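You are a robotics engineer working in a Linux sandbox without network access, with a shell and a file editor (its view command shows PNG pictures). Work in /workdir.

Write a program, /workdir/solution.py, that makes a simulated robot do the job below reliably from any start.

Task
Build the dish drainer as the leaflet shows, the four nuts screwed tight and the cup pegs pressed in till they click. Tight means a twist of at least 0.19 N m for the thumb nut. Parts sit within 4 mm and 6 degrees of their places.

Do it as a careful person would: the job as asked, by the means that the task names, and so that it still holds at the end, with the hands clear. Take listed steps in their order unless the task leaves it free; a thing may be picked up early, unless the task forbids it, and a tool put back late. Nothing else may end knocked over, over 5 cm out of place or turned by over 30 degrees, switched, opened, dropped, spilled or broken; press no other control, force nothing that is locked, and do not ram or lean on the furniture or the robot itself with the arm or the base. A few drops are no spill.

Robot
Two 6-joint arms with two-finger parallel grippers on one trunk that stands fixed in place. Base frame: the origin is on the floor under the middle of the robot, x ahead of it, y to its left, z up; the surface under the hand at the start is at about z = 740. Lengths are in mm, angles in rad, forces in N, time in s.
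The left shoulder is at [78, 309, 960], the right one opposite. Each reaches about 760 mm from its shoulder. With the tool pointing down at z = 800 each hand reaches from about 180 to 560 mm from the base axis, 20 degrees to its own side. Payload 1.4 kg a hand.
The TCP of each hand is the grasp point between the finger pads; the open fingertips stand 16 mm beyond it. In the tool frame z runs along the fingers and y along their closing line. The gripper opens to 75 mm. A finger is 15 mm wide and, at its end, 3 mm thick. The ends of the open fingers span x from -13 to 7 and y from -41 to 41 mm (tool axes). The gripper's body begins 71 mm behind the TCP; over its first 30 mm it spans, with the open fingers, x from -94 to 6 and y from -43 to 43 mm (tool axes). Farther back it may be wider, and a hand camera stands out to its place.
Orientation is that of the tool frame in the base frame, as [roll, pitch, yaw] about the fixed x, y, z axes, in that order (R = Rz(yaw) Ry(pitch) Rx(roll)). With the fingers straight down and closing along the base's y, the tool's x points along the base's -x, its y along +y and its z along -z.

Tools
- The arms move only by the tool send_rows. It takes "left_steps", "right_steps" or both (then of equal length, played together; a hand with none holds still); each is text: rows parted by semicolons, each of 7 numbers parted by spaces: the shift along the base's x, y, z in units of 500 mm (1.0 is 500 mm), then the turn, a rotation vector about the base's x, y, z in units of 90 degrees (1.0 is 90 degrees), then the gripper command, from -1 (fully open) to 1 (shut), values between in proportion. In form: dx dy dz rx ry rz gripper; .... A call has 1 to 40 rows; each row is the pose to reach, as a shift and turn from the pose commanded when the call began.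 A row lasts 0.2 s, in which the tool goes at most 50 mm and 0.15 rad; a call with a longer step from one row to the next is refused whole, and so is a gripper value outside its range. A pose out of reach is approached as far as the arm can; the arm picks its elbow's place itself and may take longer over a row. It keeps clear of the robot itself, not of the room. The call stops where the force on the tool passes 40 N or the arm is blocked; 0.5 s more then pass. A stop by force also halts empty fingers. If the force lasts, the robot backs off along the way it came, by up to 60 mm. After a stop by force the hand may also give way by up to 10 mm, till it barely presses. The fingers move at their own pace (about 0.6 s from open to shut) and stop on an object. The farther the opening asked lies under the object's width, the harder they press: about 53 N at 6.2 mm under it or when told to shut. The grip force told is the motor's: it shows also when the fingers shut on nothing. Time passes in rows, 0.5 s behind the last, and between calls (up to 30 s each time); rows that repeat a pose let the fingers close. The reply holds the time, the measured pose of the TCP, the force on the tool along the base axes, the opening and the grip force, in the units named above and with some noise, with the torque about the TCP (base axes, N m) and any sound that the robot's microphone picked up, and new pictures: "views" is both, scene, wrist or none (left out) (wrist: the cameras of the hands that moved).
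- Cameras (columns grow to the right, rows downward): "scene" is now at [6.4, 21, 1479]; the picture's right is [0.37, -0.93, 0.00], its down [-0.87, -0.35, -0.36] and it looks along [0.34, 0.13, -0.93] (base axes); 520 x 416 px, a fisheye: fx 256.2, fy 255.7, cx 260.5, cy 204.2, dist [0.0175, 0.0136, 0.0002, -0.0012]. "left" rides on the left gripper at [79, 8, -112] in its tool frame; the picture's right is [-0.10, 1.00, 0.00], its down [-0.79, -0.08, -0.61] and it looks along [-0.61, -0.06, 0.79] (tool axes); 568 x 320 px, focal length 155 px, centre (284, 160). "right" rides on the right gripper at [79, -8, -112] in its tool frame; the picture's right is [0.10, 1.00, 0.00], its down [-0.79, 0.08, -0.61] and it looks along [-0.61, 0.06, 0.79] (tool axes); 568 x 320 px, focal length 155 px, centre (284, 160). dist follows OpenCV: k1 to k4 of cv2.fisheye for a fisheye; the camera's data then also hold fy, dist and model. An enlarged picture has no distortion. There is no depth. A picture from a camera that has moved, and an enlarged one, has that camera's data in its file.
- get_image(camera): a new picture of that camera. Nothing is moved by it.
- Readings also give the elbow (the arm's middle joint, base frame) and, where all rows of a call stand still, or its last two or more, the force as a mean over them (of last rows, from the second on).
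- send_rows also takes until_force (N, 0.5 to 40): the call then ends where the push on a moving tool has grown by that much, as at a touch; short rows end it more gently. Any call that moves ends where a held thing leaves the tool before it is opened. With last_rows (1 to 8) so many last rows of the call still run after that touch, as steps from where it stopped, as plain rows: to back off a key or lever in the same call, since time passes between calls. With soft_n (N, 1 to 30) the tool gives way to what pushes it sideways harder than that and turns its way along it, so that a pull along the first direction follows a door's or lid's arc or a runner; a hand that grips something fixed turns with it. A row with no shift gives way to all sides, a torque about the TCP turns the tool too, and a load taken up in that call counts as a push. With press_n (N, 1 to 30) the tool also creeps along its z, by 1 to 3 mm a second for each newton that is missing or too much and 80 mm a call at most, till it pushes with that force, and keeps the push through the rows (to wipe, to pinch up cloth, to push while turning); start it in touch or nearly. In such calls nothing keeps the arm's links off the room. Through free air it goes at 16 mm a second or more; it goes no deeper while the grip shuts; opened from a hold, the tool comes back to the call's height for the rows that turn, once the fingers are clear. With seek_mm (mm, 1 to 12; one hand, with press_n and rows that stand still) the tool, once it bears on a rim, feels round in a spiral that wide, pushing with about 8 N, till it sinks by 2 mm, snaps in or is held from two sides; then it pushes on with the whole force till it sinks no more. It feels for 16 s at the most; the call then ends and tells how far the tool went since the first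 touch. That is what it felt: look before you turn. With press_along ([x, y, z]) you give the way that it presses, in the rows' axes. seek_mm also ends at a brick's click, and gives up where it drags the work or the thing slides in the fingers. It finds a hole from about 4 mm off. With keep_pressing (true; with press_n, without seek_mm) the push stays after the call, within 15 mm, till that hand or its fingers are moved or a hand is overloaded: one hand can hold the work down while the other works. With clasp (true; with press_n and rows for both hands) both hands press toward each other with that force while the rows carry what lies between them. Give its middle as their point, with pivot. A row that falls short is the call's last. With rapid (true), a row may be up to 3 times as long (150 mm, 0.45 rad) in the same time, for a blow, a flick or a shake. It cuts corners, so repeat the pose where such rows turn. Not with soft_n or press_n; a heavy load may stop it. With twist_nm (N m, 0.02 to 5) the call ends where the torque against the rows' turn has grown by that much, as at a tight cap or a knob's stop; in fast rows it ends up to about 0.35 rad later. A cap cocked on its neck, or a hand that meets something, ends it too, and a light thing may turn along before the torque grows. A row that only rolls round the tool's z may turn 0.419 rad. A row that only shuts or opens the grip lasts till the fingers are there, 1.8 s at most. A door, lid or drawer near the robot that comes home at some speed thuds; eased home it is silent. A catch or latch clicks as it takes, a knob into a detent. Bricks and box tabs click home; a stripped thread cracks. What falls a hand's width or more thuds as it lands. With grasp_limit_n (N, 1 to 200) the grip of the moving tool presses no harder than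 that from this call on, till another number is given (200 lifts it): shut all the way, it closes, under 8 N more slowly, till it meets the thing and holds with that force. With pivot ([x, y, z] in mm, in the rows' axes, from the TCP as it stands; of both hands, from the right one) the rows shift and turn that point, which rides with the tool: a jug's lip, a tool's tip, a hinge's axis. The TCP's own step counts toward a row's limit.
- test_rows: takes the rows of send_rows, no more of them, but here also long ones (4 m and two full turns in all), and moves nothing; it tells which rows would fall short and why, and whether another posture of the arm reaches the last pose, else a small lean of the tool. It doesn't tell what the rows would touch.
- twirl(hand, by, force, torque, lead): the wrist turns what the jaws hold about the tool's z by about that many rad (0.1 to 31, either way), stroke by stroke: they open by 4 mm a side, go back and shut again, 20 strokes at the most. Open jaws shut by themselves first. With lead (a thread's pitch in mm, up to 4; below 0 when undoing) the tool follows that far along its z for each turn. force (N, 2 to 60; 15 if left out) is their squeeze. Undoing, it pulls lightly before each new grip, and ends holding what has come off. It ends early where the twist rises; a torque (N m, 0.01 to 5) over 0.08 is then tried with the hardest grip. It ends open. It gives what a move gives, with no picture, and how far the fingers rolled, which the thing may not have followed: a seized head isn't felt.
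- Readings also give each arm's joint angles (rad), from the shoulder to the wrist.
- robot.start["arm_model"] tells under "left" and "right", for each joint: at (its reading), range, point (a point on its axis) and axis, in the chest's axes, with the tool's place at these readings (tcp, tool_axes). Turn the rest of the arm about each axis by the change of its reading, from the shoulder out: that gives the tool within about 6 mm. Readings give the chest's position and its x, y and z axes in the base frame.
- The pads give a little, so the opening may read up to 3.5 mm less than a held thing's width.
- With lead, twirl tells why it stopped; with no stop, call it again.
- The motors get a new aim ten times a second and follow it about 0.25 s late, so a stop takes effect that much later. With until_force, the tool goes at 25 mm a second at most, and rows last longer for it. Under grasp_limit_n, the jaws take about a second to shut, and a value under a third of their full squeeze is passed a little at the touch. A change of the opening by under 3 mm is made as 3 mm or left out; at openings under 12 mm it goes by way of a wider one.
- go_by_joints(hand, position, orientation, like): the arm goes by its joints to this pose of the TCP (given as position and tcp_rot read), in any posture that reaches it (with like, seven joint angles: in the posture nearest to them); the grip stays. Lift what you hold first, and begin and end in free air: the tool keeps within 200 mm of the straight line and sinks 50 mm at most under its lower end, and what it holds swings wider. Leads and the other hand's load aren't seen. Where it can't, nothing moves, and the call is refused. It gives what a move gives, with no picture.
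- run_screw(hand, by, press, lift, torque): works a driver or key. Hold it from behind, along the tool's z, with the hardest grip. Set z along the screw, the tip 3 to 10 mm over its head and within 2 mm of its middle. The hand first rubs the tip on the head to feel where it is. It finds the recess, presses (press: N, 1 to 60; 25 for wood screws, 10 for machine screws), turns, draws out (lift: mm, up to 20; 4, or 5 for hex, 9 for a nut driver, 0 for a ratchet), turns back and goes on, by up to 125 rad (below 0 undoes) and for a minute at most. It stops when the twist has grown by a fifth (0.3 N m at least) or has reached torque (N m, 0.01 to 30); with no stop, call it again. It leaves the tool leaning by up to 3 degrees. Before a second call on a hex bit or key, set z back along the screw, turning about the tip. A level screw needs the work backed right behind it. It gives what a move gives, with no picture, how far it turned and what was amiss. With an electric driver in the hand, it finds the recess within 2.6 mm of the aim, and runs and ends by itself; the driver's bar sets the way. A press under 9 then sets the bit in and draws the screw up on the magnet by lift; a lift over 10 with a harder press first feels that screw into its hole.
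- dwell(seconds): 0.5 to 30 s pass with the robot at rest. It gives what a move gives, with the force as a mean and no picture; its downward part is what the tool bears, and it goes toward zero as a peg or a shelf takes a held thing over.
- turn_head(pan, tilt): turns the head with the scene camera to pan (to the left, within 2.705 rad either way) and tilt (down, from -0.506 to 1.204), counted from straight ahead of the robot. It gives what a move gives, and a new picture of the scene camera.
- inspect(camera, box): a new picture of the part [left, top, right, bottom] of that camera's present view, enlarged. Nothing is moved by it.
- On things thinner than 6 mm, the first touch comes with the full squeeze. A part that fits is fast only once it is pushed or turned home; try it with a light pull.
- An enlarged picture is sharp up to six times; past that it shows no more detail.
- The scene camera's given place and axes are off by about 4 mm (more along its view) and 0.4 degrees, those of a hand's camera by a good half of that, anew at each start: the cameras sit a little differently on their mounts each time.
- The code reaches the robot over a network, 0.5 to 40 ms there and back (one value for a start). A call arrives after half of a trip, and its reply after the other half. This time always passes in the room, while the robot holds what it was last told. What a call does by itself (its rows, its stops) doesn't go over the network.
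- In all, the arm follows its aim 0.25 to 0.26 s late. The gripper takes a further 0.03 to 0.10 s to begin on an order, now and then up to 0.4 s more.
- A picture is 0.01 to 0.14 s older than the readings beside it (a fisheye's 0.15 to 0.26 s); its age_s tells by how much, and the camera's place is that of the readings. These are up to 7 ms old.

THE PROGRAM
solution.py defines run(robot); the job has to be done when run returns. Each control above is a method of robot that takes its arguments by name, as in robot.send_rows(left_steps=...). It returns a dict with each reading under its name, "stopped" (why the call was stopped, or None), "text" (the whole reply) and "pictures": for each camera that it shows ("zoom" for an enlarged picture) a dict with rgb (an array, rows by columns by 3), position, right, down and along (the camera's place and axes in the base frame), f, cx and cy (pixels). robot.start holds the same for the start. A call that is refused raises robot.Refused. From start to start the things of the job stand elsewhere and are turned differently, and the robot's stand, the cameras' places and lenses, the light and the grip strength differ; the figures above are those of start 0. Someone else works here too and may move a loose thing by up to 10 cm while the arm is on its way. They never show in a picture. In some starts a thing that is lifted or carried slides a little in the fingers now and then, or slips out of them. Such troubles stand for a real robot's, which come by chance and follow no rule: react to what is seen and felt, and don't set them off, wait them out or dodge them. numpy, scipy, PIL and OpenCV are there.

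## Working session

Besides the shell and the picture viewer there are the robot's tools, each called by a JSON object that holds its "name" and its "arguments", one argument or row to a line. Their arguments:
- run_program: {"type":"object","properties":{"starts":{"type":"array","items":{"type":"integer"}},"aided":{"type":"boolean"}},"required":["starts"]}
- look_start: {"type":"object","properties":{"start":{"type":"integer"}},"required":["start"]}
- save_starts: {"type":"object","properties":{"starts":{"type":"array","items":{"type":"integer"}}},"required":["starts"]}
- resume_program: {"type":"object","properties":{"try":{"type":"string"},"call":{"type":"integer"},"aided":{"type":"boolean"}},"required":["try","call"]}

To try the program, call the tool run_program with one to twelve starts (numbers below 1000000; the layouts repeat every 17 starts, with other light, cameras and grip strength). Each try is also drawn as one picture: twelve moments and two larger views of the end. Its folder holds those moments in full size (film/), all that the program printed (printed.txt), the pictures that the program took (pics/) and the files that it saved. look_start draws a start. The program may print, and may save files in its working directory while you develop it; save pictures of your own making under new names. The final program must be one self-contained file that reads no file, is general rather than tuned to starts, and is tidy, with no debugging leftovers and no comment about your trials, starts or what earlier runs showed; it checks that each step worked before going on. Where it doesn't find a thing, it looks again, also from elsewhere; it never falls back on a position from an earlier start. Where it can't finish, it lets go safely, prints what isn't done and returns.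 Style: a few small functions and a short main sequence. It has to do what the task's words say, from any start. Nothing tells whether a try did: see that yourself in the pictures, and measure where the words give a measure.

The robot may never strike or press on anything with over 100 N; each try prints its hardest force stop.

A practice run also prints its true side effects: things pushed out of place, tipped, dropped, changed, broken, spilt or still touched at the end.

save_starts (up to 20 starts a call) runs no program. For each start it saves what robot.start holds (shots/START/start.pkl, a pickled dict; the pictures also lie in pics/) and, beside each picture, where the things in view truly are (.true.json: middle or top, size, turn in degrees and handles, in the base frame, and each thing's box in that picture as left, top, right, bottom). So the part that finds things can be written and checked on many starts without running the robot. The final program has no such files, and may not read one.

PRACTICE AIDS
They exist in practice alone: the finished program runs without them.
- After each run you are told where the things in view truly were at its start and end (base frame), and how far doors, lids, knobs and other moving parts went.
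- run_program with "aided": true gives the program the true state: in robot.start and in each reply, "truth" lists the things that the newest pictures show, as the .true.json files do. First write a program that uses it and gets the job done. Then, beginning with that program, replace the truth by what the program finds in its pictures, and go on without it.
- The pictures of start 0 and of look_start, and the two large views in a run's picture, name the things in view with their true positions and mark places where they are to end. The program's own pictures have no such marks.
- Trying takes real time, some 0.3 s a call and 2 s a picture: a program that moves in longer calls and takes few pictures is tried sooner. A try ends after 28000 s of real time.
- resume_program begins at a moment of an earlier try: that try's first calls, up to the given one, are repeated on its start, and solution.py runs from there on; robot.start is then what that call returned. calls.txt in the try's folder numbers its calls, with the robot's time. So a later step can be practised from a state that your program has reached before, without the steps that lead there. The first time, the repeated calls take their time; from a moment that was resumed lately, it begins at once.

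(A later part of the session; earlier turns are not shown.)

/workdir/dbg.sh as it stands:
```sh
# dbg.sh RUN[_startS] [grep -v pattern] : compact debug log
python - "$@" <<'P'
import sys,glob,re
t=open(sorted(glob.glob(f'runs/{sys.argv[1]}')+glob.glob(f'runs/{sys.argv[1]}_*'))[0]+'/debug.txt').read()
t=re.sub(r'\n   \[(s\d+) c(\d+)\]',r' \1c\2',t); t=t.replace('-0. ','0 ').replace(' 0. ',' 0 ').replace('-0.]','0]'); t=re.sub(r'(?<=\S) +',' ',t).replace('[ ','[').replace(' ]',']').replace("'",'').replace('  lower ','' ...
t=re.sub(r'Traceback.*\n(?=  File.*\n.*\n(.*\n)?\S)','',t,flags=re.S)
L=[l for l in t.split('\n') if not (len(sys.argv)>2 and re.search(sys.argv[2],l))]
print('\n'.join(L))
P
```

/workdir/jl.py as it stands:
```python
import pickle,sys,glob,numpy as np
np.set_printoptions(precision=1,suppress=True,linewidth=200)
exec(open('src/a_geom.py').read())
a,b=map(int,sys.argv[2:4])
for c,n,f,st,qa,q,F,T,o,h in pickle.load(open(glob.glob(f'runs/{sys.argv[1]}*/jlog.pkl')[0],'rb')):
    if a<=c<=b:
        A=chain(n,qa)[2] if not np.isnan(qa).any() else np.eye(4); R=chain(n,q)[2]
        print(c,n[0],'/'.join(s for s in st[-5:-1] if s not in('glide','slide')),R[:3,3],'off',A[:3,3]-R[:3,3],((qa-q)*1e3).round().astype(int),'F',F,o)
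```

```bash
cd /workdir && cat src/h_skills.py src/i_main.py
```

```text
# ---------------------------------------------------------------- handling the parts

def look(world, hand, view, traced, slack, spots):
    """Fits some bodies to a view of the hand's camera and to enlargements of some spots (body, points)."""
    scene, slack = world.scene(), [loose(hand.wrist, 1.5 * PLAY)] + slack
    fit([view], traced, slack, scene, (4, 3, 2), 3)
    views = [view] + [v for v in (enlarge(world.robot, hand.name, view, apply(b.pose, p)) for b, p in spots) if v]
    share, _ = fit(views, traced, slack, scene, (5, 3, 2))
    hand.keep_play()
    debug("  look", {b.kind: round(float(s), 2) for b, s in share.items()}, *[f"{b.kind}:{gap(T, b.local) * K}" for b, T, _ in slack])  # DEV
    snap(views, traced, world, traced[0].kind)  # DEV
    return share


def around(body):
    return body, skin(body.kind)


def root_of(body):
    return body if body.parent is None else root_of(body.parent)


def landmarks(world, body):
    """The thing on the table that a body rides on, and the large parts built onto that."""
    root = root_of(body)
    return [b for b in world.family(root) if b is root or b.kind in ("rail", "pot")]


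def lose(world, part):
    part.put(part.pose)
    world.lost.add(part)
    world.untight = [nut for nut in world.untight if nut is not part]


def look_at(world, hand, part, search_mm, search_rad=0.06):
    """Finds exactly where a standing part is. A rail that was moved along itself looks much the same from close by."""
    root, *others = landmarks(world, part)
    own = [part] if part.solids and part is not root else []
    others = [b for b in others if b is not part]
    slack = [loose(b, 0.7, 0.7, 0.5, 0.01, 0.04, 0.01) for b in own] + [loose(b, SNUG) for b in others]
    before, view, shift = part.local, hand.view(), (search_mm, search_mm // 2 * 2 + 1)
    turn = 0 if root.kind in ROUND else (search_rad, int(search_rad * 40) * 2 + 1)
    best_nudge(view, own + [root] + others, root, lattice(shift, shift, 0, 0, 0, turn), world.scene(), spacing=3)
    if "hoop" in part.kind:
        best_nudge(view, [part], part, lattice(0, 0, 0, 0, (0.08, 17), 0), world.scene(), spacing=3)
    if part.kind == "divider" and part is root:
        trials = [nudged(part.local, step) for step in lattice((2, 3), (2, 3), 0, 0, 0, (0.7, 11))]
        part.local = max(trials, key=lambda pose: support(view, part, pose, world.scene()))
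    share = look(world, hand, view, own + [root] + others, [sliding(root, 4, 0.05)] + slack, [around((own + [root])[0])])
    slid_along = root.kind == "rail" and share[root] < 0.9 and root not in world.doubted
    if slid_along or max(share[b] for b in [root] + others) < 0.4:
        world.doubted |= {root} if slid_along else set()
        world.lost |= {root} - {world.base}
        raise Trouble(f"the {root.kind} is not where it was")
    world.unseen[part] = world.unseen[part] + 1 if own and share[part] < 0.4 else 0
    if world.unseen[part] > 2:
        lose(world, part)
    if world.unseen[part]:
        part.local = before
        raise Trouble(f"the {part.kind} is not seen where it was")


def come_down(hand, pose):
    """Brings the open fingers down to a pose, or as near as they get without bearing on anything."""
    idle = hand.force[2]
    hand.settle(pose)
    if hand.force[2] - idle > 5:
        debug("  touch", hand.force, hand.pose[2, 3] - pose[2, 3])  # DEV
        hand.relax(1)
    if norm((hand.pose - pose)[:3, 3]) > 6:
        raise Trouble(f"something is in the way of the {hand.name} hand")


def approach(world, hand, part, pose):
    """Finds a part, and brings the open fingers round it: to a pose that moves with it."""
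    grip, on_part = GRIPS[part.kind], inv(part.pose) @ pose
    travel(world, hand, raised(pose, grip.lift + 10), grip.opening)
    for height, search_mm in ((18, 16), (0, 4)):
        if not blind(pose):
            look_at(world, hand, part, search_mm)
        come_down(hand, raised(part.pose @ on_part, height))
    debug("  there", part.kind, hand.force, gap(part.pose @ on_part, hand.pose) * K)  # DEV


def close(hand, newtons):
    hand.set_opening(0, grasp_limit_n=newtons)
    hand.send([hand.aim] * (4 if newtons < 10 else 2))


def take(world, plan):
    """Grips a part and lifts it clear of its seat. One that sticks or sits askew is set down again."""
    hand, part, grip = plan.hand, plan.part, GRIPS[plan.part.kind]
    approach(world, hand, part, plan.take)
    close(hand, 8)
    hand.pinch.local, hand.snapped, hand.origin = frame(PAD), False, (part.local, part.parent)
    hand.seat = inv(plan.hold @ frame(PAD))
    hand.held, part.parent, part.local = part, hand.pinch, hand.seat
    hand.set_opening(0, grasp_limit_n=200)
    start = hand.pose
    hand.go(raised(start, grip.lift), 10, hold=3)
    debug("  lifted", part.kind, hand.opening, hand.force, "%.1f" % (hand.aim - hand.read)[2, 3])  # DEV
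    if hand.opening > grip.width + 3 or (hand.aim - hand.read)[2, 3] > 14:
        hand.go(start, 6)
        release(world, hand, *hand.origin)
        raise Trouble(f"the {part.kind} does not come away cleanly")


def foot_of(part):
    return skin(part.kind)[skin(part.kind)[:, 2] < 25]


def note_slide(world, hand, view):
    """Finds whether the held part has slid down in the fingers. If so, that is its seat from now on."""
    part, before, scene = hand.held, hand.pinch.local, world.scene()
    points = apply(part.pose, skin(part.kind))
    points = points[norm(points - hand.pinch.place) < 45]
    view = enlarge(world.robot, hand.name, view, [points + 8 * UP, points - SLIDE * UP]) or view
    unmoved = support(view, part, part.pose, scene)
    best_nudge(view, [part], hand.pinch, np.outer(np.arange(-SLIDE, 9), np.r_[hand.pinch.pose[2, :3], 0, 0, 0]), scene, 2.5, 2)
    debug("  slide", gap(before, hand.pinch.local)[:3], "%.2f %.2f" % (unmoved, support(view, part, part.pose, scene)))  # DEV
    if norm(gap(before, hand.pinch.local)) > 3.5 and support(view, part, part.pose, scene) > max(0.3, 0.8 * unmoved):
        correct_depth(hand, 0)
    else:
        hand.pinch.local = before


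def sight(world, hand, parent, wide):
    """Finds how the held part sits in the fingers, and where the thing is that it goes into."""
    part, view, neighbours = hand.held, hand.view(), landmarks(world, parent) if parent else []
    edge_on = "hoop" in part.kind
    slack = [(hand.pinch, frame(PAD), [1.5, 0.3, 1.5, 0.008, 0.001 if edge_on else 0.04, 0.008])]
    slack += [sliding(parent, 1.5, 0.01)] + [loose(b, SNUG) for b in neighbours[1:]] if parent else []
    if wide:
        note_slide(world, hand, view)
    if wide and not edge_on:
        best_nudge(view, [part], hand.pinch, lattice((6, 9), 0, (3, 5), 0, (0.12, 9), 0), world.scene(), spacing=3)
    if wide and parent:
        best_nudge(view, neighbours, parent, lattice((14, 15), (14, 15), 0, 0, 0, (0.03, 5)), world.scene(), spacing=3)
    spots = [around(part)] if part.kind in ("rail", "nut") else [(part, np.vstack([foot_of(part), foot_of(part) - 20 * UP]))]
    share = look(world, hand, view, [part] + neighbours, slack, spots)
    if share[part] < 0.3 or max([share[b] for b in neighbours], default=1) < 0.4:
        hand.pinch.local, part.local = frame(PAD), hand.seat
        raise Trouble(f"the {part.kind} or its place is not to be seen")


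def shaken(T, about, row, size):
    """A pose on a rosette round T, of that size in mm."""
    way = size * np.sin(1.257 * row) * np.array([np.cos(0.27 * row), np.sin(0.27 * row), 0])
    return shifted(turned(T, UP * 0.005 * size * np.sin(1.7 * row), about), way)


def line_up(world, hand, goal, parent):
    """Aims the held part at a pose on a parent, going by what the camera sees of both.
    A fading shake frees the joints each time, so that the mean of what they leave can be taken out."""
    part, left = hand.held, []
    for i in range(6):
        sight(world, hand, parent, i == 0)
        target = parent.pose @ goal if parent else goal
        miss = norm(apply(target, foot_of(part)) - apply(part.pose, foot_of(part))).max()
        debug("  miss", gap(target, part.pose) * K)  # DEV
        left += [gap(hand.aim, hand.read)] * (i > 0)
        aim = hand.reading_at(target @ inv(part.pose) @ hand.pose)
        hand.slide(nudged(aim, -np.mean(left, 0)) if left else aim, 8, hold=0)
        if not parent or (i > 1 and miss < 3):
            return
        hand.send([shaken(hand.aim, part.place, row + 6 * i, 3 - 0.3 * row) for row in range(11)])


def lower(hand, floor, shake):
    """Lowers the part till it rests, shaking it where it enters or sticks."""
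    part, level, rows = hand.held, hand.aim, itertools.count()
    top, idle, depth, stuck = part.place[2], hand.force[2], 0, 0
    while stuck < (6 if shake else 2):
        before = part.place[2]
        entering = shake and depth < 9
        end = top - before + (4 if entering or stuck else np.clip(before - floor, 4, 6))
        path = np.linspace(end - 4.5 if stuck else depth, end, 13 if entering or (shake and stuck) else 3)[1:]
        sizes = shake * (len(path) > 2) * np.minimum(np.arange(len(path))[::-1] / 2, 1)
        hand.send([shaken(raised(level, -z), part.place, next(rows), size) for z, size in zip(path, sizes)])
        depth, stuck = end, stuck + 1 if before - part.place[2] < 1.2 or hand.force[2] - idle > 6 else 0
        debug("  lower %.1f" % (part.place[2] - floor), stuck, "%.1f" % hand.force[2], end=";")  # DEV
        if stuck and part.place[2] - floor < (7 if part.kind == "peg" else 3.5):
            break
    debug()  # DEV


def correct_depth(hand, error):
    """A picture tells the way to the held part better than its distance. A touch has shown its height to be out by so much."""
    part = hand.held
    ray = part.place - hand.camera.place
    pose = shifted(part.pose, -error * ray / ray[2])
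    hand.pinch.local = frame(PAD)
    part.put(pose, hand.pinch)


def let_go(hand):
    """Opens the fingers by stages, so that a part has come to rest before it is free to tip, and lifts them."""
    hand.relax(-1)
    close(hand, 2)
    for _ in range(2):
        hand.set_opening(hand.opening + 3.4)
    hand.go(raised(hand.pose, 22), 8)


def release(world, hand, pose, parent):
    part = hand.held
    if parent is world.base and (part.kind == "nut" or (part.kind == "peg" and not hand.snapped)):
        world.untight.append(part)
    part.parent, part.local, hand.held = parent, pose, None
    let_go(hand)


def insert(world, hand, goal, parent):
    """Lowers the held part into its place. Where it comes to rest on the rim instead, that tells how to aim better.
    A nut is first set on the tip of its stud on purpose, since seat and tip lie too close together to tell apart."""
    part, grip = hand.held, GRIPS[hand.held.kind]
    floor = (parent.pose @ goal)[2, 3]
    for aside, farther in [(6, 0)] * (part.kind == "nut") + [(0, mm) for mm in (0, 0, 0, 2.5, -2.5, 5, -5)]:
        ahead = unit((part.place - hand.camera.place) * (1, 1, 0)) @ parent.pose[:3, :3]
        line_up(world, hand, shifted(goal, grip.entry * UP + farther * ahead + aside * np.cross(UP, ahead)), parent)
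        correct_depth(hand, 0)
        lower(hand, *((floor + grip.rim, 0) if aside else (floor, 3)))
        if part.kind == "peg" and hand.snapped:
            return
        sight(world, hand, parent, True)
        debug("  seated", aside, farther, gap(parent.pose @ goal, part.pose) * K)  # DEV
        *across, height = part.place - (parent.pose @ goal)[:3, 3]
        if not aside and height < grip.seated and norm(across) < 6 and np.ptp(apply(part.pose, foot_of(part) * (1, 1, 0))[:, 2]) < 7.5:
            return
        if grip.rim and abs(height - grip.rim) < 8:
            correct_depth(hand, height - grip.rim)
        hand.go(raised(hand.pose, floor + grip.entry + 4 - part.place[2]), 6)
    if hand.origin[1] is None:
        hand.errand = hand.origin
        give(world, hand, *hand.errand)
        lose(world, part)
    raise Trouble(f"the {part.kind} does not go into its place")


def give(world, hand, goal, parent):
    """Sets the held part into its place on a parent, or onto the table."""
    part, grip = hand.held, GRIPS[hand.held.kind]
    entry = grip.entry if parent else 12
    variants = goal @ turns_of(part.kind)
    poses = (parent.pose if parent else np.eye(4)) @ variants @ inv(part.pose) @ hand.pose
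    cost = Room(world).cost(hand, poses, grip.width + 6, entry + 8)
    goal = variants[cost.argmin()]
    travel(world, hand, raised(poses[cost.argmin()], entry + 11))
    if parent:
        insert(world, hand, goal, parent)
    else:
        line_up(world, hand, raised(goal, entry), None)
        lower(hand, goal[2, 3], 0)
    if part.kind == "peg" and parent:
        push_home(hand)
    release(world, hand, goal, parent)
    look_at(world, hand, part, 4)
    if parent:
        part.local = goal


def carry(world, plan, goal, parent):
    plan.hand.errand = goal, parent
    take(world, plan)
    give(world, plan.hand, goal, parent)


def back_off(world, hand):
    """After a setback: notes what has slipped, lets go of what is not being carried, and lifts the hand."""
    part = hand.held
    if part and hand.opening < THINNEST:
        hand.held, place = None, part.place
        part.local, part.parent = hand.origin
        if part.kind not in SLENDER or norm((part.place - place)[:2]) > 15:
            lose(world, part)
    hand.relax()
    if not hand.held and hand.grip > 0.9:
        hand.set_opening(hand.opening + 8)
    for height in (40, 25, 10):
        if hand.pose[2, 3] < TABLE_Z + 150 and np.isfinite(strain(hand.joints_to(raised(hand.pose, height)), 0.02)):
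            with contextlib.suppress(Trouble):
                hand.go(raised(hand.pose, height), 8)
            return


def push_home(hand):
    """Pushes the gripped peg straight down, harder and harder, till it clicks."""
    start = apply(hand.read, PAD)
    for _ in range(12):
        if not hand.snapped and hand.force[2] < 30:
            hand.push(-3.5 * UP, (start - apply(hand.read, PAD)) * (0.7, 0.7, 0))
            debug("  press", apply(hand.read, PAD) - start, hand.force, hand.snapped)  # DEV


def press(world, peg):
    """Grips a peg afresh that stands in its socket, and pushes it home."""
    plan = plan_transfer(Room(world, [peg]), world.hands, peg, peg.pose)
    if not plan.hand:
        raise Trouble("there is no room to press a peg")
    approach(world, plan.hand, peg, plan.take)
    plan.hand.snapped = False
    close(plan.hand, 8)
    close(plan.hand, 200)
    push_home(plan.hand)
    let_go(plan.hand)
    if not plan.hand.snapped:
        raise Trouble("a peg does not click")


def screw(world, nut):
    """Turns a nut down its stud, stroke by stroke. Once it is snug, a slow stroke has to meet the full twist."""
    base, seat = world.base, frame((*nut.local[:2, 3], FLOOR + RAIL_HEIGHT))
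    turn, snug, stops = 0.0, False, 0
    cost, hand, tilt, first, last = plan_strokes(Room(world, [nut]), world.hands, (base.pose @ seat)[:3, 3])
    debug("strokes", cost, np.degrees([tilt, first, last]))  # DEV
    if np.isinf(cost):
        raise Trouble("there is no room to turn a nut")

    def at(heading):
        return grasp(nut.place + GRIPS["nut"].heights[0] * UP, heading, tilt)

    def sweep(a, b, pace, **options):
        return hand.glide(lambda u: hand.reading_at(at(a + (b - a) * u)), pace, **options)["stopped"]

    approach(world, hand, nut, at(first))
    while turn < 60:
        close(hand, 200 if snug else 25)
        if abs(hand.opening - GRIPS["nut"].width) > 2.5:
            raise Trouble("the fingers have missed a nut")
        stopped = sweep(first, first - 0.35, 6, twist_nm=0.27) if snug else sweep(first, last, 24, twist_nm=0.2)
        now = first - wrap(first - yaw_of(hand.pose @ frame(rotation=DOWN)) - 1) - 1
        debug("  stroke", np.degrees(first - now).round(), (hand.reply[hand.name + "_torque"][2] * 100).__round__(), "!" * bool(stopped), end=";")  # DEV
        hand.set_opening(35)
        turn += first - now
        left = max(nut.local[2, 3] - seat[2, 3] - (first - now) / (2 * np.pi), 0)
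        nut.local = raised(seat, left)
        if snug:
            before = base.pose
            look_at(world, hand, nut, 8, 0.3)
            debug("  turns %.2f" % (turn / 6.283), "base", gap(before, base.pose) * K)  # DEV
            stops = stops + 1 if stopped or gap(before, base.pose)[5] < -0.06 else 0
            if stops >= (1 if left < 0.7 else 3):
                return hand.go(raised(hand.pose, 22), 10)
        snug = bool(stopped) or (not snug and left == 0)
        sweep(now, first, 24)
    raise Trouble("a nut does not get tight")


def straighten(world, hoop):
    """Looks whether a hoop leans in its holes, and if so stands it upright with the fingertips. Tells whether it leaned."""
    seat = hoop.local = frame(hoop.local[:3, 3], rz(np.pi * round(yaw_of(hoop.local) / np.pi)))
    plan = plan_transfer(Room(world, [hoop]), world.hands, hoop, hoop.pose)
    if not plan.hand:
        return False
    hand, on_hoop = plan.hand, inv(hoop.pose) @ plan.take
    on_hoop = raised(on_hoop, GRIPS[hoop.kind].heights[-1] - apply(on_hoop, PAD)[2])
    travel(world, hand, raised(hoop.pose @ on_hoop, 34), 19)
    look_at(world, hand, hoop, 8)
    leaning = abs(gap(seat, hoop.local)[4]) > 0.035
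    debug("lean", hoop.kind, gap(seat, hoop.local) * K, leaning)  # DEV
    if leaning:
        come_down(hand, raised(hoop.pose @ on_hoop, 18))
        look_at(world, hand, hoop, 4)
        come_down(hand, hoop.pose @ on_hoop)
        close(hand, 8)
        hand.settle(world.base.pose @ seat @ on_hoop)
        let_go(hand)
    hoop.local = seat
    return leaning


def drag(world, plan, thing, shift):
    """Slides a thing over the table."""
    hand = plan.hand
    approach(world, hand, plan.part, plan.take)
    close(hand, 8)
    close(hand, 200)
    start = hand.pose
    hand.go(shifted(start, shift), 8)
    hand.settle(shifted(start, shift), within=3)
    debug("  pulled", thing.kind, hand.force, hand.opening, hand.pose[:3, 3] - start[:3, 3])  # DEV
    moved = (hand.pose - start)[:3, 3] * (1, 1, 0)
    thing.local = shifted(thing.local, moved)
    world.slid[thing] += moved
    hand.relax()
    hand.set_opening(hand.opening + 14)
    hand.go(raised(hand.pose, 25), 10)
    look_at(world, hand, thing, 16)


def slide_aside(world, thing, shift):
    """Clears a thing's way of small things and slides it. Tells whether the way could be cleared."""
    path = distance_to(hull_mask(np.vstack([extent([thing]), extent([thing]) + shift]))) < 10
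    for other in small_things(world, thing):
        if in_way(thing, shift[None], other)[0]:
            cost, plan, spot = plan_rest(world, other, avoid=path)
            if cost > 7:
                world.stuck.add(other)
                return False
            debug("rest", other.kind, other.place, spot[:3, 3], cost, plan.hand.name)  # DEV
            carry(world, plan, spot, None)
    plan = plan_drag(world, thing, shift) if shift.any() else NO_WAY
    debug("shift", shift, thing.kind, plan.cost)  # DEV
    if plan.hand:
        drag(world, plan, thing, shift)
    return True


def return_holders(world):
    """Slides the holders that were pulled aside back to near where they stood."""
    for holder in world.holders:
        way = world.slid[holder]
        shifts = np.vstack([lathe(0, 0, [(24, 0)], 12), np.zeros(3)]) - way
        cost = slide_costs(world, holder, shifts) + norm(shifts) / 100
        if norm(way) > ASTRAY and np.isfinite(cost.min()):
            slide_aside(world, holder, shifts[cost.argmin()])


# ---------------------------------------------------------------- the leaflet's steps

STEPS = {"rail": [(0, y, FLOOR) for y in RAIL_Y],
         "nut": [(x, y, FLOOR + RAIL_HEIGHT + THREAD) for x in (-STUD_X, STUD_X) for y in RAIL_Y],
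         "tall hoop": [(x, np.mean(RAIL_Y), FLOOR) for x in HOOP_X[:3]],
         "low hoop": [(x, np.mean(RAIL_Y), FLOOR) for x in HOOP_X[3:]],
         "peg": [(x, y, FLOOR) for x, y in SOCKETS],
         "pot": [(*RING, FLOOR)],
         "divider": [(*RING, FLOOR + 4)]}


def spare(world, kind):
    return [b for b in world.standing() if b.kind == kind and b.parent is not world.base]


def open_places(world, kind):
    built = [b.local[:3, 3] for b in world.kit if b.kind == kind and b.parent is world.base]
    return [place for place in STEPS[kind] if all(norm(place - other) > 12 for other in built)]


def jobs_left(world, now):
    jobs = []
    for kind in STEPS:
        sides = {"left" if b.place[1] > 0 else "right" for b in spare(world, kind)}
        hands = list(SIDE) if kind == "nut" or not sides else sides
        jobs += [(hands, place, 1 if kind == now else 0.5) for place in open_places(world, kind)]
    return jobs


def choose_places(world, kind, parts):
    """The places to fill next: the farthest from the parts first, so that nothing is in the way later."""
    places, side = open_places(world, kind), shoulder("left" if parts[0].place[1] > 0 else "right")
    return places if kind == "nut" else [max(places, key=lambda place: norm(apply(world.base.pose, place) - side))]


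def easiest(world, parts):
    """The easiest transfer of one of some like parts into the drainer, and its place there."""
    places = [frame(place) for place in choose_places(world, parts[0].kind, parts)]
    options = [(plan_transfer(room, world.hands, part, world.base.pose @ goal), goal)
               for part in parts for room in [Room(world, [part])] for goal in places]
    return min(options, key=lambda option: option[0].cost)


def add_part(world, kind):
    """Builds in the easiest part of a kind. If even that is awkward, hands it on by way of the table or makes room for it."""
    base, parts = world.base, spare(world, kind)
    if not parts:
        raise Trouble(f"no {kind} is to be found")
    plan, goal = easiest(world, parts)
    debug("plan", kind, plan.cost, plan.hand and plan.hand.name, plan.part.place, goal[:3, 3])  # DEV
    if plan.cost > 3 and not plan.part.parent:
        cost, first, spot = plan_rest(world, plan.part, base.pose @ goal)
        if cost < plan.cost:
            debug("relay", cost, spot[:3, 3])  # DEV
            return carry(world, first, spot, None)
    if plan.cost > 3:
        cost, thing, shift = plan_room(world, plan.part, lambda: easiest(world, [plan.part])[0].cost)
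        if cost + 1.2 < plan.cost:
            debug("relay", cost)  # DEV
            return slide_aside(world, thing, shift)
    if not plan.hand:
        raise Trouble(f"no hand can bring a {kind} to its place")
    carry(world, plan, goal, base)


def do_step(world, kind):
    """Builds in all parts of one kind; each nut or peg is made fast before the next is fetched."""
    if world.step != kind:
        return_holders(world)
        world.step = kind
    world.stuck.clear()
    while not slide_aside(world, world.base, plan_shift(world, jobs_left(world, kind))):
        continue
    for _ in range(20):
        checkpoint(world, f"{kind}{len(open_places(world, kind))}{'s' * len(world.untight)}")  # DEV
        if world.untight:
            {"nut": screw, "peg": press}[kind](world, world.untight[0])
            world.untight.pop(0)
        elif open_places(world, kind):
            add_part(world, kind)
        else:
            return
        world.whim = 0
    raise Trouble(f"the {kind}s get no nearer to their places")


def build(world):
    """Goes through the leaflet's steps from wherever the work stands."""
    for hand in world.hands:
        if hand.held:
            give(world, hand, *hand.errand)
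    for kind in STEPS:
        if open_places(world, kind) or any(part.kind == kind for part in world.untight):
            checkpoint(world, kind)  # DEV
            do_step(world, kind)
    checkpoint(world, "end")  # DEV
    hoops = [b for b in world.standing() if b.kind == "tall hoop"]
    for _ in range(3):
        if not [hoop for hoop in sorted(hoops, key=lambda b: -b.local[0, 3]) if straighten(world, hoop)]:
            break


def get_ready(world):
    """Frees the hands from where they are, takes stock of the table and makes sure of the arms."""
    for hand in world.hands:
        back_off(world, hand)
    survey(world)
    for hand in world.hands:
        if len(hand.sightings) < 4:
            calibrate_camera(world, hand)
            calibrate_arm(world, hand)
    search_by_hand(world)


def attempt(*steps):
    """Runs some steps till one fails. Tells whether all worked."""
    try:
        for step in steps:
            step()
        return True
    except Trouble as trouble:
        print("Setback:", trouble)
        debug("SETBACK", trouble, [f.name for f in traceback.extract_tb(trouble.__traceback__)][1:], CALLS[0])  # DEV
        return False


def leave_off(world, hand):
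    """Sets down what a hand still holds, where it came from or else on the table, and takes the hand away."""
    attempt(lambda: back_off(world, hand))
    if hand.held:
        attempt(lambda: give(world, hand, *hand.origin))
    if hand.held:
        attempt(lambda: back_off(world, hand), lambda: give(world, hand, free_spot(world, hand), None))
    attempt(lambda: back_off(world, hand), lambda: park(world, hand))


def left_to_do(world):
    return ([f"{kind} not built in" for kind in STEPS for _ in open_places(world, kind)]
            + [f"{part.kind} not fast" for part in world.untight]
            + [f"{holder.kind} not put back" for holder in world.holders if norm(world.slid[holder]) > 50])


def run(robot, world=None):
    world, setbacks = world or World(robot), collections.Counter()
    while max(setbacks.values(), default=0) < 7 and not attempt(lambda: get_ready(world), lambda: build(world)):
        setbacks[len(left_to_do(world))] += 1
        world.whim = setbacks[len(left_to_do(world))] - 1
    for hand in world.hands:
        leave_off(world, hand)
    print("Not done: " + ", ".join(left_to_do(world)) if left_to_do(world) else "The drainer is built.")
```

```bash
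cd /workdir && cat dev3.py && cat show.sh sh.py && bash show.sh 054_start128 "nut or its place" 45 5 1 200
```

```text
import pickle, sys, glob, traceback, time
np.set_printoptions(precision=1,suppress=True,linewidth=220)
K=np.array([1,1,1,1e3,1e3,1e3]); SHOTS=[]; LINES=[]; CALLS=[0]
TRUTH={}; SEEN=[]
def heard_text(r):
    return [l for l in r['text'].split('\n') if any(w in l.lower() for w in ('sound','click','thud','crack','heard'))]
class Count:
    def __init__(s,robot): s.r=robot; s.start=robot.start; s.Refused=robot.Refused
    def __getattr__(s,n):
        f=getattr(s.r,n)
        def g(**k):
            CALLS[0]+=1; r=f(**k); TAPE.append(r); del TAPE[:-4]
            for l in r['text'].split('\n'):
                if 'out of reach' in l: debug('SHORT',l[l.index(':'):],CALLS[0])
            for t in r.get('truth') or []: TRUTH[t['name'],tuple(np.round(np.array(t['centre'][:2])/25))]=(CALLS[0],t)
            SEEN.extend(r.get("truth") or [] if r.get("pictures") else [])
            if r.get('stopped') and 'twist_nm' not in k: debug('STOPPED',r['stopped'])
            if n=='send_rows' and heard_text(r): debug('HEARD',heard_text(r))
            return r
        return g
_dbg=open('debug.txt','w')
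def debug(*a,**k): print(*a,**k,file=_dbg,flush=True)
def snap(views,bodies,world,tag=''):
    sc=world.scene(); ims=[]
    for v in views:
        im=v.rgb.copy()
        for b in bodies:
            for p in Edges(b,v,sc,4).pixels().round().astype(int):
                if v.holds(p,0): im[p[1],p[0]]=(255,0,255)
        ims.append(im)
    im=np.hstack(ims); cv2.putText(im,f'{len(SHOTS)} {tag}',(4,14),0,.5,(255,255,0),1)
    cv2.imwrite(f's{len(SHOTS):03d}.jpg',im[...,::-1],[1,95]); debug(f'   [s{len(SHOTS)} c{CALLS[0]}]'); SHOTS.append(tag)
for _c in (Body,Solid,Hand,World): setattr(sys.modules['__main__'],_c.__name__,_c); _c.__module__='__main__'
def checkpoint(world,name):
    r=world.robot; name=name.replace(' ','_')
    for o in world.hands+[world]: o.robot=None
    pickle.dump((world,CALLS[0]),open(name+'.pkl','wb')); debug('CHECKPOINT',name,CALLS[0])
    for o in world.hands+[world]: o.robot=r
def restore(robot,run,name):
    world,CALLS[0]=pickle.load(open(glob.glob(f'/workdir/runs/{run}*/{name}.pkl')[0],'rb'))
    for o in world.hands+[world]: o.robot=robot
    for b in world.kit+[world.trunk]+[b for h in world.hands for b in h.bodies]: b.solids=SHAPES.get(b.kind,[])
    return world
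_run=run
def run(robot):
    t=time.time()
    try: (globals().get('resumed') or _run)(Count(robot))
    except Exception: debug(traceback.format_exc()); print(traceback.format_exc()[-400:])
    print('real time',round(time.time()-t))
JLOG=[]; _send=Hand.send
def _logged(self,aims,**o):
    try: return _send(self,aims,**o)
    finally: JLOG.append((CALLS[0],self.name,sys._getframe(1).f_code.co_name,[f.name for f in traceback.extract_stack()][-8:],joints_for(self.name,self.aim),self.joints,self.force,np.array(self.reply[self.name+'_torque']),self.opening,self.held and self.held.kind))
Hand.send=_logged
import atexit
_run2=run
def run(robot):
    _run2(robot); pickle.dump(JLOG,open('jlog.pkl','wb'))
def verdict(robot):
    T={}
    def add(r):
        for t in r.get('truth') or []:
            if not any(n==t['name'] and norm(np.array(c)-t['centre'])<4 for n,c in T): T[t['name'],tuple(t['centre'])]=t
    add(robot.turn_head(pan=0.0,tilt=1.0))
    B=[t for t in T.values() if t['name']=='drainer base']
    if not B: return
    B=on_table(*B[0]['centre'][:2],np.radians(B[0]['yaw']))
    for l in range(100,400,45):
        for t in (170,215,260): add(robot.inspect(camera='scene',box=[l,t,l+50,t+50]))
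    names={'drainer rail':('rail',10),'thumb nut':('nut',7-THREAD),'tall hoop':('tall hoop',61),'low hoop':('low hoop',43.5),'cup peg':('peg',50),'cutlery pot':('pot',40),'pot divider':('divider',50)}
    out=[]; ok=0
    for (n,c),t in T.items():
        if n in names:
            k,h=names[n]; p=apply(inv(B),c); d=min((p-g-h*UP for g in np.array(STEPS[k])),key=norm)
            yaw=0 if k in ROUND else np.degrees(wrap(np.radians(t['yaw'])-yaw_of(B),np.pi))
            good=norm(d)<4 and t['tilt']<6 and abs(yaw)<6; ok+=good
            out.append(f"{k[:4]} {norm(d):.1f}/{t['tilt']}"+(f"/y{yaw:.0f}" if abs(yaw)>2 else '')+('' if good else f' BAD{c}'))
    debug('VERDICT',ok,'of 17:',', '.join(o for o in out if 'BAD' not in o or ok>12))
_run3=run
def run(robot):
    _run3(robot)
    if 'truth' in robot.start: verdict(robot)
NAMES={'rail':('drainer rail',10),'nut':('thumb nut',7),'tall hoop':('tall hoop',61),'low hoop':('low hoop',43.5),'peg':('cup peg',50),'pot':('cutlery pot',40),'divider':('pot divider',50),'base':('drainer base',0),'hoop holder':('hoop holder',17),'peg holder':('peg holder',10)}
_look=look
def look(world,hand,view,traced,slack,spots):
    SEEN[:]=TAPE[-1].get('truth') or []; share=_look(world,hand,view,traced,slack,spots); part=traced[0]
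    n,h=NAMES[part.kind]; c=apply(part.pose,(0,0,h)); P=[t for t in SEEN if t['name']==n]; B=[t for t in SEEN if t['name']=='drainer base']
    if P:
        t=min(P,key=lambda t:norm(c-t['centre'])); rel=''
        if B and world.base in traced and part is not world.base:
            e=apply(inv(world.base.pose),c)-apply(inv(on_table(*B[0]['centre'][:2],np.radians(B[0]['yaw']))),t['centre']); rel=f' rel {e}'
        debug('  TRUE',part.kind,'held' if hand.held else 'stand',c-t['centre'],'tilt',t['tilt'],rel)
    return share
TAPE=[]; _rec=open('looks.pkl','wb')
Body.__getstate__=lambda s:{k:v for k,v in s.__dict__.items() if k!='solids'}
Body.__setstate__=lambda s,d:s.__dict__.update(d,solids=SHAPES.get(d['kind'],[]))
def recorded(fn):
    def g(world,*args):
        keep=world.robot,world.clutter,world.table; world.clutter=world.table=None
        for o in world.hands+[world]: o.robot=None
        blob=pickle.dumps((world,args)); _,world.clutter,world.table=keep
        for o in world.hands+[world]: o.robot=keep[0]
        TAPE.clear()
        try: return fn(world,*args)
        finally: pickle.dump((fn.__name__,CALLS[0],len(SHOTS)-1,blob,[{**r,'pictures':{n:{**p,'rgb':int(p['rgb'].sum(dtype=np.int64))} for n,p in r['pictures'].items()}} for r in TAPE]),_rec); _rec.flush()
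    return g
sight=recorded(sight); look_at=recorded(look_at)
# show.sh RUN pattern before after maxcount
bash dbg.sh $1 'share|zero|camera|^check' | sed -E 's/(stroke )?[0-9]+\.0 -?[0-9]+ !?; ?//g; s/ (rail|pot):\[[^]]*\]//g; s/ wrist:\[[^]]*\]//g' | grep -B$3 -A$4 -m${5:-1} -E "$2" | cut -c1-${6:-200}
import sys,glob,cv2,numpy as np
# sh.py RUN n n n  -> v/a.png (stack of snaps), -g gamma, -z only zoom panels
a=[x for x in sys.argv[2:] if x[0]!='-']; d=sorted(glob.glob(f'runs/{sys.argv[1]}')+glob.glob(f'runs/{sys.argv[1]}_*'))[0]; P=[]
for n in a:
    im=cv2.imread(f'{d}/s{int(n):03d}.jpg')
    ps=[im] if im.shape[0]!=320 else [im[:,i:i+568] for i in range(0,im.shape[1],568)]
    P+=ps[-1:] if '-z' in sys.argv else ps
if '-g' in sys.argv: P=[(255*(p/255.)**.55).astype(np.uint8) for p in P]
h=max(p.shape[0] for p in P); w=max(p.shape[1] for p in P); c=2 if len(P)<=4 or w>600 or ('-z' not in sys.argv) else 3
M=np.zeros((h*((len(P)+c-1)//c),w*c,3),np.uint8)
for k,p in enumerate(P): M[k//c*h:k//c*h+p.shape[0],k%c*w:k%c*w+p.shape[1]]=p
cv2.imwrite('v/a.png',M)
  TRUE nut held [3.3 -2.2 0.7] tilt 1 rel [-0.5 -0.2 0.7]
  miss [-0.4 0.8 -1.3 -11.1 -17.7 4.6]
  look {nut: 0.76, base: 0.85, rail: 1.0} pinch:[-0.8 0 -0.5 -0.1 -2.4 -0.1] base:[0.3 0.4 0 0 0 0.2] s57c698
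  TRUE nut held [3.5 -2.4 1.1] tilt 1 rel [-0.6 -0.4 1.1]
  miss [0.2 0.8 0.1 -0.5 -4.1 -0.8]
1.5 0 2.8; lower 1.0 1 6.3;
  slide [0. 0 0.] 0.70 0.70
  look {nut: 0.72, base: 0.85, rail: 1.0} pinch:[0 0 -0.1 -0.2 0.6 -0.2] base:[0.1 0.2 0 0 0 -0.1] s58c704
  TRUE nut held [4.1 -3.2 0.9] tilt 1 rel [0. 0 0.9]
  seated 6 0 [-1.2 6.3 6.9 0 -2.3 0.6]
  slide [0. 0 0.] 0.79 0.79
  look {nut: 0.81, base: 0.82, rail: 0.99} pinch:[0 0 -0.1 -0.2 1. -0.2] base:[-0.5 -0.2 0 0 0 1.2] s59c708
  TRUE nut held [4.5 -1.9 -1.] tilt 0 rel [-0.8 0.4 -1.]
  miss [-0.9 5.9 3. -5.8 0.2 -0.4]
  look {nut: 0.86, base: 0.84, rail: 0.98} pinch:[0 0.1 -0.1 -0.3 0.8 -0.2] base:[0 -0.1 0 0 0 0] s60c712
  TRUE nut held [4.1 -2.4 -0.8] tilt 1 rel [-0.2 0 -0.8]
  miss [0.6 0.9 0.2 -7.8 -7.3 1.2]
  look {nut: 0.86, base: 0.85, rail: 0.93} pinch:[0 0.1 -0.1 -0.3 1. -0.2] base:[0.5 0.4 0 0 0 -1.2] s61c716
  TRUE nut held [5.1 -2.2 -0.2] tilt 1 rel [-1. 0.7 -0.2]
  miss [-0.9 0 -0.2 0.6 8.2 3.6]
7.3 0 0.8; lower 4.3 0 -0.4; lower 0.9 0 -0.1; lower -1.0 0 4.8; lower -1.0 1 4.8;
  slide [0. 0 0.] 0.78 0.78
  look {nut: 0.77, base: 0.86, rail: 0.95} pinch:[0 0 -0.1 -0.1 1.4 -0.1] base:[-0.1 -0.2 0 0 0 1.1] s62c725
  TRUE nut held [3.8 -1.8 -0.5] tilt 0 rel [-0.2 -0.4 -0.5]
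  seated 0 0 [0 0.1 -0.5 3.3 -0.5 -5.5]
  look {nut: 0.68, base: 0.79, rail: 0.97} base:[0.4 -0.3 0 0 0 -3.] nut:[-0.1 0.2 0 0.5 0.3 0] s63c733
  TRUE nut stand [5. -2.2 0] tilt 0 rel [-0.2 -0.5 0]
CHECKPOINT nut1s 733
strokes 1.3656245808919214 [0 144. 12.]
  look {nut: 0.83, base: 0.34, rail: 0.91} base:[-2.9 1.4 0 0 0 -2.] nut:[0.4 -0.2 -0.1 0.2 11. 0.2] s64c738
  TRUE nut stand [4.8 -1.6 -0.1] tilt 0 rel [0 0.2 -0.1]
  look {nut: 0.72, base: 0.35, rail: 0.93} base:[0.3 0.3 0 0 0 0] nut:[0.1 0 0 0.1 -0.7 0.4] s65c742
  TRUE nut stand [5.2 -1.8 -0.1] tilt 0 rel [-0.1 0.2 -0.1]
  there nut [-1.1 -0.6 0.4] [-0.3 0.3 0.2 7.2 -2.6 1.5]
look {nut: 0.77, base: 0.32, rail: 0.86} base:[0.7 0.3 0 0 0 -9.8] nut:[-0.1 0.3 -0.1 -0.7 -6.3 0.2] s66c835
  TRUE nut stand [5.1 -1.2 -0.3] tilt 0 rel [-0.3 -1.2 -0.3]
  turns 6.08 base [-1.3 -1.7 0 0 0 -9.8]
CHECKPOINT nut1 836
plan nut 3.128509455968988 left [183.5 -52.4 740.] [-125. -2. 35.]
  touch [3. -6.6 8.6] 1.4698415892027015
  there nut [1.1 0.4 0.1] [2.3 -1.9 -3.6 30.5 23.6 -16.1]
  lifted nut 13.9 [0.3 0.1 -1.3] 0.2
  slide [0.7 0 -3.9] 0.15 0.29
  look {nut: 0.09, base: 0.8, rail: 0.97} pinch:[-0.5 0 -0.1 -0.1 -3. 0] base:[0.5 -0.7 0 0 0 -2.5] s67c861
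  TRUE nut held [0.8 -0.6 -5.9] tilt 90 rel [-1.4 0.8 -5.9]
SETBACK the nut or its place is not to be seen [<lambda>, build, do_step, add_part, carry, give, insert, line_up, g, sight] 861
  slide [0.7 0 -3.9] 0.15 0.29
  look {nut: 0.09, base: 0.8, rail: 0.95} pinch:[-0.6 0 -0.2 0 -3.2 0] base:[0.5 -0.5 0 0 0 -1.7] s69c884
  TRUE nut held [0.9 -1. -6.1] tilt 90 rel [-1.5 1.1 -6.1]
SETBACK the nut or its place is not to be seen [<lambda>, build, give, insert, line_up, g, sight] 884
  slide [0.9 0 -4.9] 0.15 0.46
```

```bash
cd /workdir && python jl.py 054_start128 836 858; grep -n "nut" runs/054_start128/debug.txt | head -30 | cut -c1-200; ls runs/054_start128 | head -50 | tr '\n' ' '; ls runs/054_start128/film
```

```text
836 r screw/go [ 328.8 -100.7  806.6] off [-0.2  0.8  0.9] [ 2 -1 -3  4  0  3] F [-0.6 -0.5 -1.2] 34.8
837 r move/go [ 328.9 -102.2  851.6] off [-0.1  1.5  0.1] [ 3  3 -5  2  0  5] F [ 0.  -0.5 -1.4] 34.8
838 r park/move/swing [ 368.2 -323.5 1073.8] off [-0.9  0.4  0.5] [-2 -4  2  1 -4  7] F [-1.6  0.3 -3.9] 34.8
839 r park/move/swing [ 200.3 -529.6 1065.1] off [-1.8  0.3 -0.8] [-8 -6  9 -3 -5 -1] F [ 0.6  0.3 -0.8] 34.8
840 r move/go [ 112.2 -527.6 1019.1] off [-0.7  0.   0.2] [-7 -4  2 -2 -7 -5] F [ 1.3 -2.4  1.5] 34.8
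841 l move/go [ 261.5  548.3 1103.9] off [ 0.3 -1.  -0.9] [ 5 -1  4  0  4  3] F [-2.5 -1.3 -2.8] 35.1
842 l travel/move/swing [215.3 -60.3 808.4] off [-1.2 -1.4 -2. ] [ 4  7 -4 -3 -2 -4] F [-0.5 -0.6  1.7] 38.3
843 l move/go [173.7 -60.7 786.9] off [-0.3 -0.9 -0.5] [-1  0  3 -8 -7 -8] F [ 1.8 -2.6 -1.2] 38.3
844 l come_down/settle [173.4 -61.8 781.3] off [ 0.   0.1 -2. ] [ -1  -1  10 -16  -2 -10] F [-1.1  3.4  0.7] 38.3
845 l take/approach/come_down/settle [173.7 -61.5 780.2] off [-0.2 -0.1 -2.4] [  1   2   8 -15  -1  -9] F [0.4 0.4 1.7] 38.3
846 l come_down/settle [172.2 -64.7 763.4] off [ 1.4  2.8 -2.1] [  0  -1   8  -6  14 -11] F [-0.1 -0.2  3.6] 38.3
847 l take/approach/come_down/settle [173.3 -64.  763.2] off [ 1.3  4.3 -3.6] [  0   0  12  -9  18 -11] F [ 1.2 -4.1  3.4] 38.3
848 l take/approach/come_down/settle [173.6 -63.5 763. ] off [ 1.3  5.5 -4.9] [  1   4  11  -6  22 -13] F [ 2.3 -5.7  6. ] 38.0
849 l take/approach/come_down/settle [173.3 -63.3 762.9] off [ 1.5  6.5 -6.2] [  0   7  13  -8  24 -15] F [ 2.  -4.2  7.8] 38.0
850 l take/approach/come_down/settle [173.  -63.2 762.8] off [ 2.   7.5 -7.4] [  0  10  12  -6  31 -16] F [ 3.  -6.6  8.6] 38.0
851 l come_down/relax [171.7 -63.4 765.2] off [ 1.3  0.2 -1.4] [-1  2  2 -6  5 -3] F [1.1 0.4 0.1] 38.3
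852 l carry/take/close/set_opening [172.2 -63.1 765.3] off [ 0.8 -0.1 -1.5] [ 0  3  1 -7  2 -6] F [-0.4  2.   0.5] 13.9
853 l add_part/carry/take/close [172.2 -63.2 765.3] off [ 0.8 -0.  -1.5] [-1  3  1 -7  2 -6] F [-0.1  2.2 -1.1] 13.9
854 l add_part/carry/take/set_opening [172.2 -63.1 765.2] off [ 0.8 -0.1 -1.4] [ 0  3  1 -6  2 -6] F [ 0.1 -0.4 -0.4] 13.9
855 l take/go [172.1 -62.  780. ] off [-0.  -0.9  0.2] [ 2  3 -7  4  1 -5] F [ 0.3  0.1 -1.3] 13.9
856 l move/go [262.8 -62.2 825.4] off [ 0.5 -0.1 -0.2] [-1  4 -6  3 -1 -5] F [-3.4  5.2  0.1] 13.9
857 l travel/move/swing [373.9 144.5 840.6] off [ 0.8  0.3 -0.1] [  0   0   1  -2   2 -11] F [ 5.5 -4.6 -0.6] 13.9
858 l move/go [333.9 146.1 819.8] off [ 0.8 -1.2 -0.1] [ 0 -1  1 -6 -3 -3] F [ 3.  -2.  -1.8] 13.9
8:find nut 0.91 [ 247.9 -364.1  740. ]
9:find nut 0.91 [518.2 -76.6 740. ]
10:find nut 0.82 [263.1 370.4 740. ]
11:find nut 0.59 [189.4 595.9 740. ]
31:find nut 0.71 [183.5 -52.4 740. ]
58:check nut 0.88 [ 247.9 -364.1  740. ]
59:check nut 0.94 [518.2 -76.6 740. ]
60:check nut 0.79 [263.1 370.4 740. ]
130:CHECKPOINT nut 259
132:CHECKPOINT nut4 259
133:plan nut 0.0 right [ 247.9 -364.1  740. ] [125.  78.  35.]
134:  look {'nut': 0.09} wrist:[ 0.3 -0.1  0.1  1.7  4.1  0.1] nut:[ 1.8  0.8 -0.  -0.   0.   0. ]
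136:  TRUE nut stand [-71.4  24.3  -0. ] tilt 0 
137:SETBACK the nut is not where it was ['<lambda>', 'build', 'do_step', 'add_part', 'carry', 'take', 'approach', 'g', 'look_at'] 269
143:check nut 0.94 [518.2 -76.6 740. ]
144:check nut 0.87 [263.1 370.4 740. ]
145:find nut 0.94 [ 342.1 -373.   740. ]
147:CHECKPOINT nut 285
149:CHECKPOINT nut4 285
150:plan nut 0.0 right [ 342.1 -373.   740. ] [125.  78.  35.]
151:  look {'nut': 0.67} wrist:[ 0.   0.1 -0.1 -1.6  0.4  0.7] nut:[ 0.8 -0.2 -0.   0.   0.   0. ]
153:  TRUE nut stand [ 3.8  3.4 -0. ] tilt 0 
154:  look {'nut': 0.64} wrist:[-0.  -0.  -0.1  0.1  0.3  0.3] nut:[-0.1 -0.1  0.   0.   0.   0. ]
156:  TRUE nut stand [ 3.8  3.5 -0. ] tilt 0 
157:  there nut [-0.3  0.6  1.2] [-0.5  0.1  0.1 -0.5  1.  -1.1]
158:  lifted nut 24.4 [ 0.3 -0.5 -2.1] 1.2
160:  look {'nut': 0.73, 'base': 0.72, 'rail': 0.96} wrist:[ 0.   0.2 -0.4 -4.3  6.8  4.1] pinch:[-0.4 -0.2  0.3  0.6  2.7 -0.1] base:[ 0.1  0.1 -0.   0.   0.   2.2] rail:[ 0.1 -0.  -0.  -0.1  0.  -0.
162:  TRUE nut held [ 1.8 -3.6  3.1] tilt 2  rel [ 1.  -0.4  3.1]
164:  look {'nut': 0.72, 'base': 0.7, 'rail': 0.97} wrist:[ 0.2 -0.6 -0.2  2.  -0.5  1.6] pinch:[-0.5 -0.2  0.3  0.6  0.5 -0. ] base:[-0.5 -0.3 -0.   0.  -0.   2.3] rail:[ 0.  -0.1 -0.  -0.   0.  -0. 
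166:  TRUE nut held [ 1.3 -3.3  2.6] tilt 2  rel [ 1.4 -0.9  2.6]
calls.txt debug.txt film film.png jlog.pkl looks.pkl nut.pkl nut1.pkl nut1s.pkl nut2.pkl nut2s.pkl nut3.pkl nut3s.pkl nut4.pkl pics printed.txt rail.pkl rail0.pkl rail1.pkl rail2.pkl s000.jpg s001.jpg s002.jpg s003.jpg s004.jpg s005.jpg s006.jpg s007.jpg s008.jpg s009.jpg s010.jpg s011.jpg s012.jpg s013.jpg s014.jpg s015.jpg s016.jpg s017.jpg s018.jpg s019.jpg s020.jpg s021.jpg s022.jpg s023.jpg s024.jpg s025.jpg s026.jpg s027.jpg s028.jpg s029.jpg 00_0s.png
01_87s.png
02_145s.png
03_279s.png
04_531s.png
05_737s.png
06_1020s.png
07_1265s.png
08_1729s.png
09_2188s.png
10_2295s.png
11_2395s.png
```

```bash
cd /workdir && sed -n 1,45p runs/054_start128/debug.txt | cut -c1-150; sed -n '840,862p' runs/054_start128/calls.txt | cut -c1-150; cat t5.py
```

```text
find base 0.82 [368.7  45.5 740. ]
find hoop holder 0.5 [ 358.7 -192.1  740. ]
find peg holder 0.65 [396.2 393.  740. ]
find rail 0.67 [365.4 302.6 740. ]
find rail 0.66 [365.2 244.8 740. ]
find divider 0.87 [ 362.8 -318.4  740. ]
find pot 0.75 [ 458.5 -375.   740. ]
find nut 0.91 [ 247.9 -364.1  740. ]
find nut 0.91 [518.2 -76.6 740. ]
find nut 0.82 [263.1 370.4 740. ]
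find nut 0.59 [189.4 595.9 740. ]
   [s0 c15]
camera [ 0.2 -0.6  2.1  0.4  0.2  0.4] [np.float64(0.9915254237288136), np.float64(1.0)]
left share 0.98 [ 8.  15.4 -7.4] [43.1  8.2 59.7]
left share 0.85 [ 2.7 -6.3  1.6] [-14.   31.2  -2.9]
left share 0.85 [ 5.5 -3.2  2.1] [-27.5  10.3   0.9]
left share 0.98 [-0.1 -2.5  1.3] [ 9.1 -3.2 -2.2]
left share 0.90 [-4.5 -1.3 -3.9] [ 9.  -2.5 -5.7]
left share 0.71 [ 2.7  5.  -6.2] [27.2 -3.   1.3]
left share 1.00 [ 1.3 -1.9  0.2] [ 6.4 -0.9 -0.3]
zero [-31.7  11.9   6.6  41.4 -19.4  23.4] [ 8.2 -4.6 -0.3]
camera [-0.1  1.  -0.8  0.2 -0.1 -0.1] [np.float64(0.8909090909090909), np.float64(0.92)]
right share 0.99 [-4.4  1.9 -1.1] [ 48.3 -21.6 -23.3]
right share 0.66 [-1.7 -2.9 -0.8] [11.1 -6.2 -9.8]
right share 0.64 [-4.2  5.6  4.6] [-10.2 -30.1  -7.9]
right share 0.78 [-4.6  7.2  0.5] [ -2.8 -27.3  -6.4]
right share 0.97 [-1.9 -4.6 -1.9] [6.4 1.5 1.5]
right share 0.74 [-3.6 -4.  -1.8] [9.1 5.5 1.5]
right share 0.87 [-0.1  0.3  7.7] [  4.  -28.3   4.3]
zero [  0.5  -3.2   4.3 -45.4  -6.6  24.4] [-6.  -3.3 -0.4]
find nut 0.71 [183.5 -52.4 740. ]
   [s1 c112]
CHECKPOINT rail 112
shift [-30. -20.   0.] base 0.6827211879070461
  look {'base': 0.84} wrist:[ 0.2  0.1 -0.   3.2 -3.3  0.7] base:[-1.3  1.  -0.  -0.  -0.  -5.7]
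   [s2 c116]
  TRUE base stand [  5.8  -1.3 -21. ] tilt 0 
  look {'base': 0.8} wrist:[-0.1 -0.2  0.2 -0.2 -1.5 -0.1] base:[ 0.6 -1.3 -0.   0.  -0.   3.3]
   [s3 c120]
  TRUE base stand [  4.5   0.1 -21. ] tilt 0 
  there rim [-1.1 -2.2  1.7] [-0.3 -0.  -0.2 -2.6 -1.3 -0.1]
  pulled base [ 1.8  5.3 -2.9] 3.8 [-32.  -19.3  -0.3]
  look {'base': 0.86} wrist:[-0.  -0.1 -0.4  0.5  0.8 -0. ] base:[ 0.  -0.6 -0.   0.   0.  -3.2]
   [s4 c135]
  TRUE base stand [  5.    0.8 -21. ] tilt 0 
840 1788.9 s send_rows
841 1792.1 s send_rows
842 1800.0 s send_rows
843 1801.6 s send_rows
844 1802.7 s send_rows
845 1803.4 s send_rows
846 1804.7 s send_rows
847 1805.4 s send_rows
848 1806.2 s send_rows
849 1806.9 s send_rows
850 1807.6 s send_rows
851 1808.5 s send_rows
852 1811.7 s send_rows
853 1813.1 s send_rows
854 1814.0 s send_rows
855 1815.7 s send_rows
856 1818.0 s send_rows
857 1823.1 s send_rows
858 1824.6 s send_rows
859 1825.3 s send_rows
860 1825.3 s inspect
861 1825.5 s inspect
862 1826.5 s send_rows
exec(open('lib.py').read())
import __main__
Body.__setstate__=lambda s,d:s.__dict__.update(d,solids=SHAPES.get(d['kind'],[]))
def ck(run,name): return pickle.load(open(f'runs/{run}/{name}.pkl','rb'))[0]
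def roompic(w,fn='v/a.png'):
    H=Room(w).heights-TABLE_Z; im=np.dstack([np.clip(H*2+60*(H>0),0,255)]*3).astype(np.uint8); im[...,0]=np.where(w.table&(H==0),120,im[...,0]); cv2.imwrite(fn,im[30:,100:650])
```

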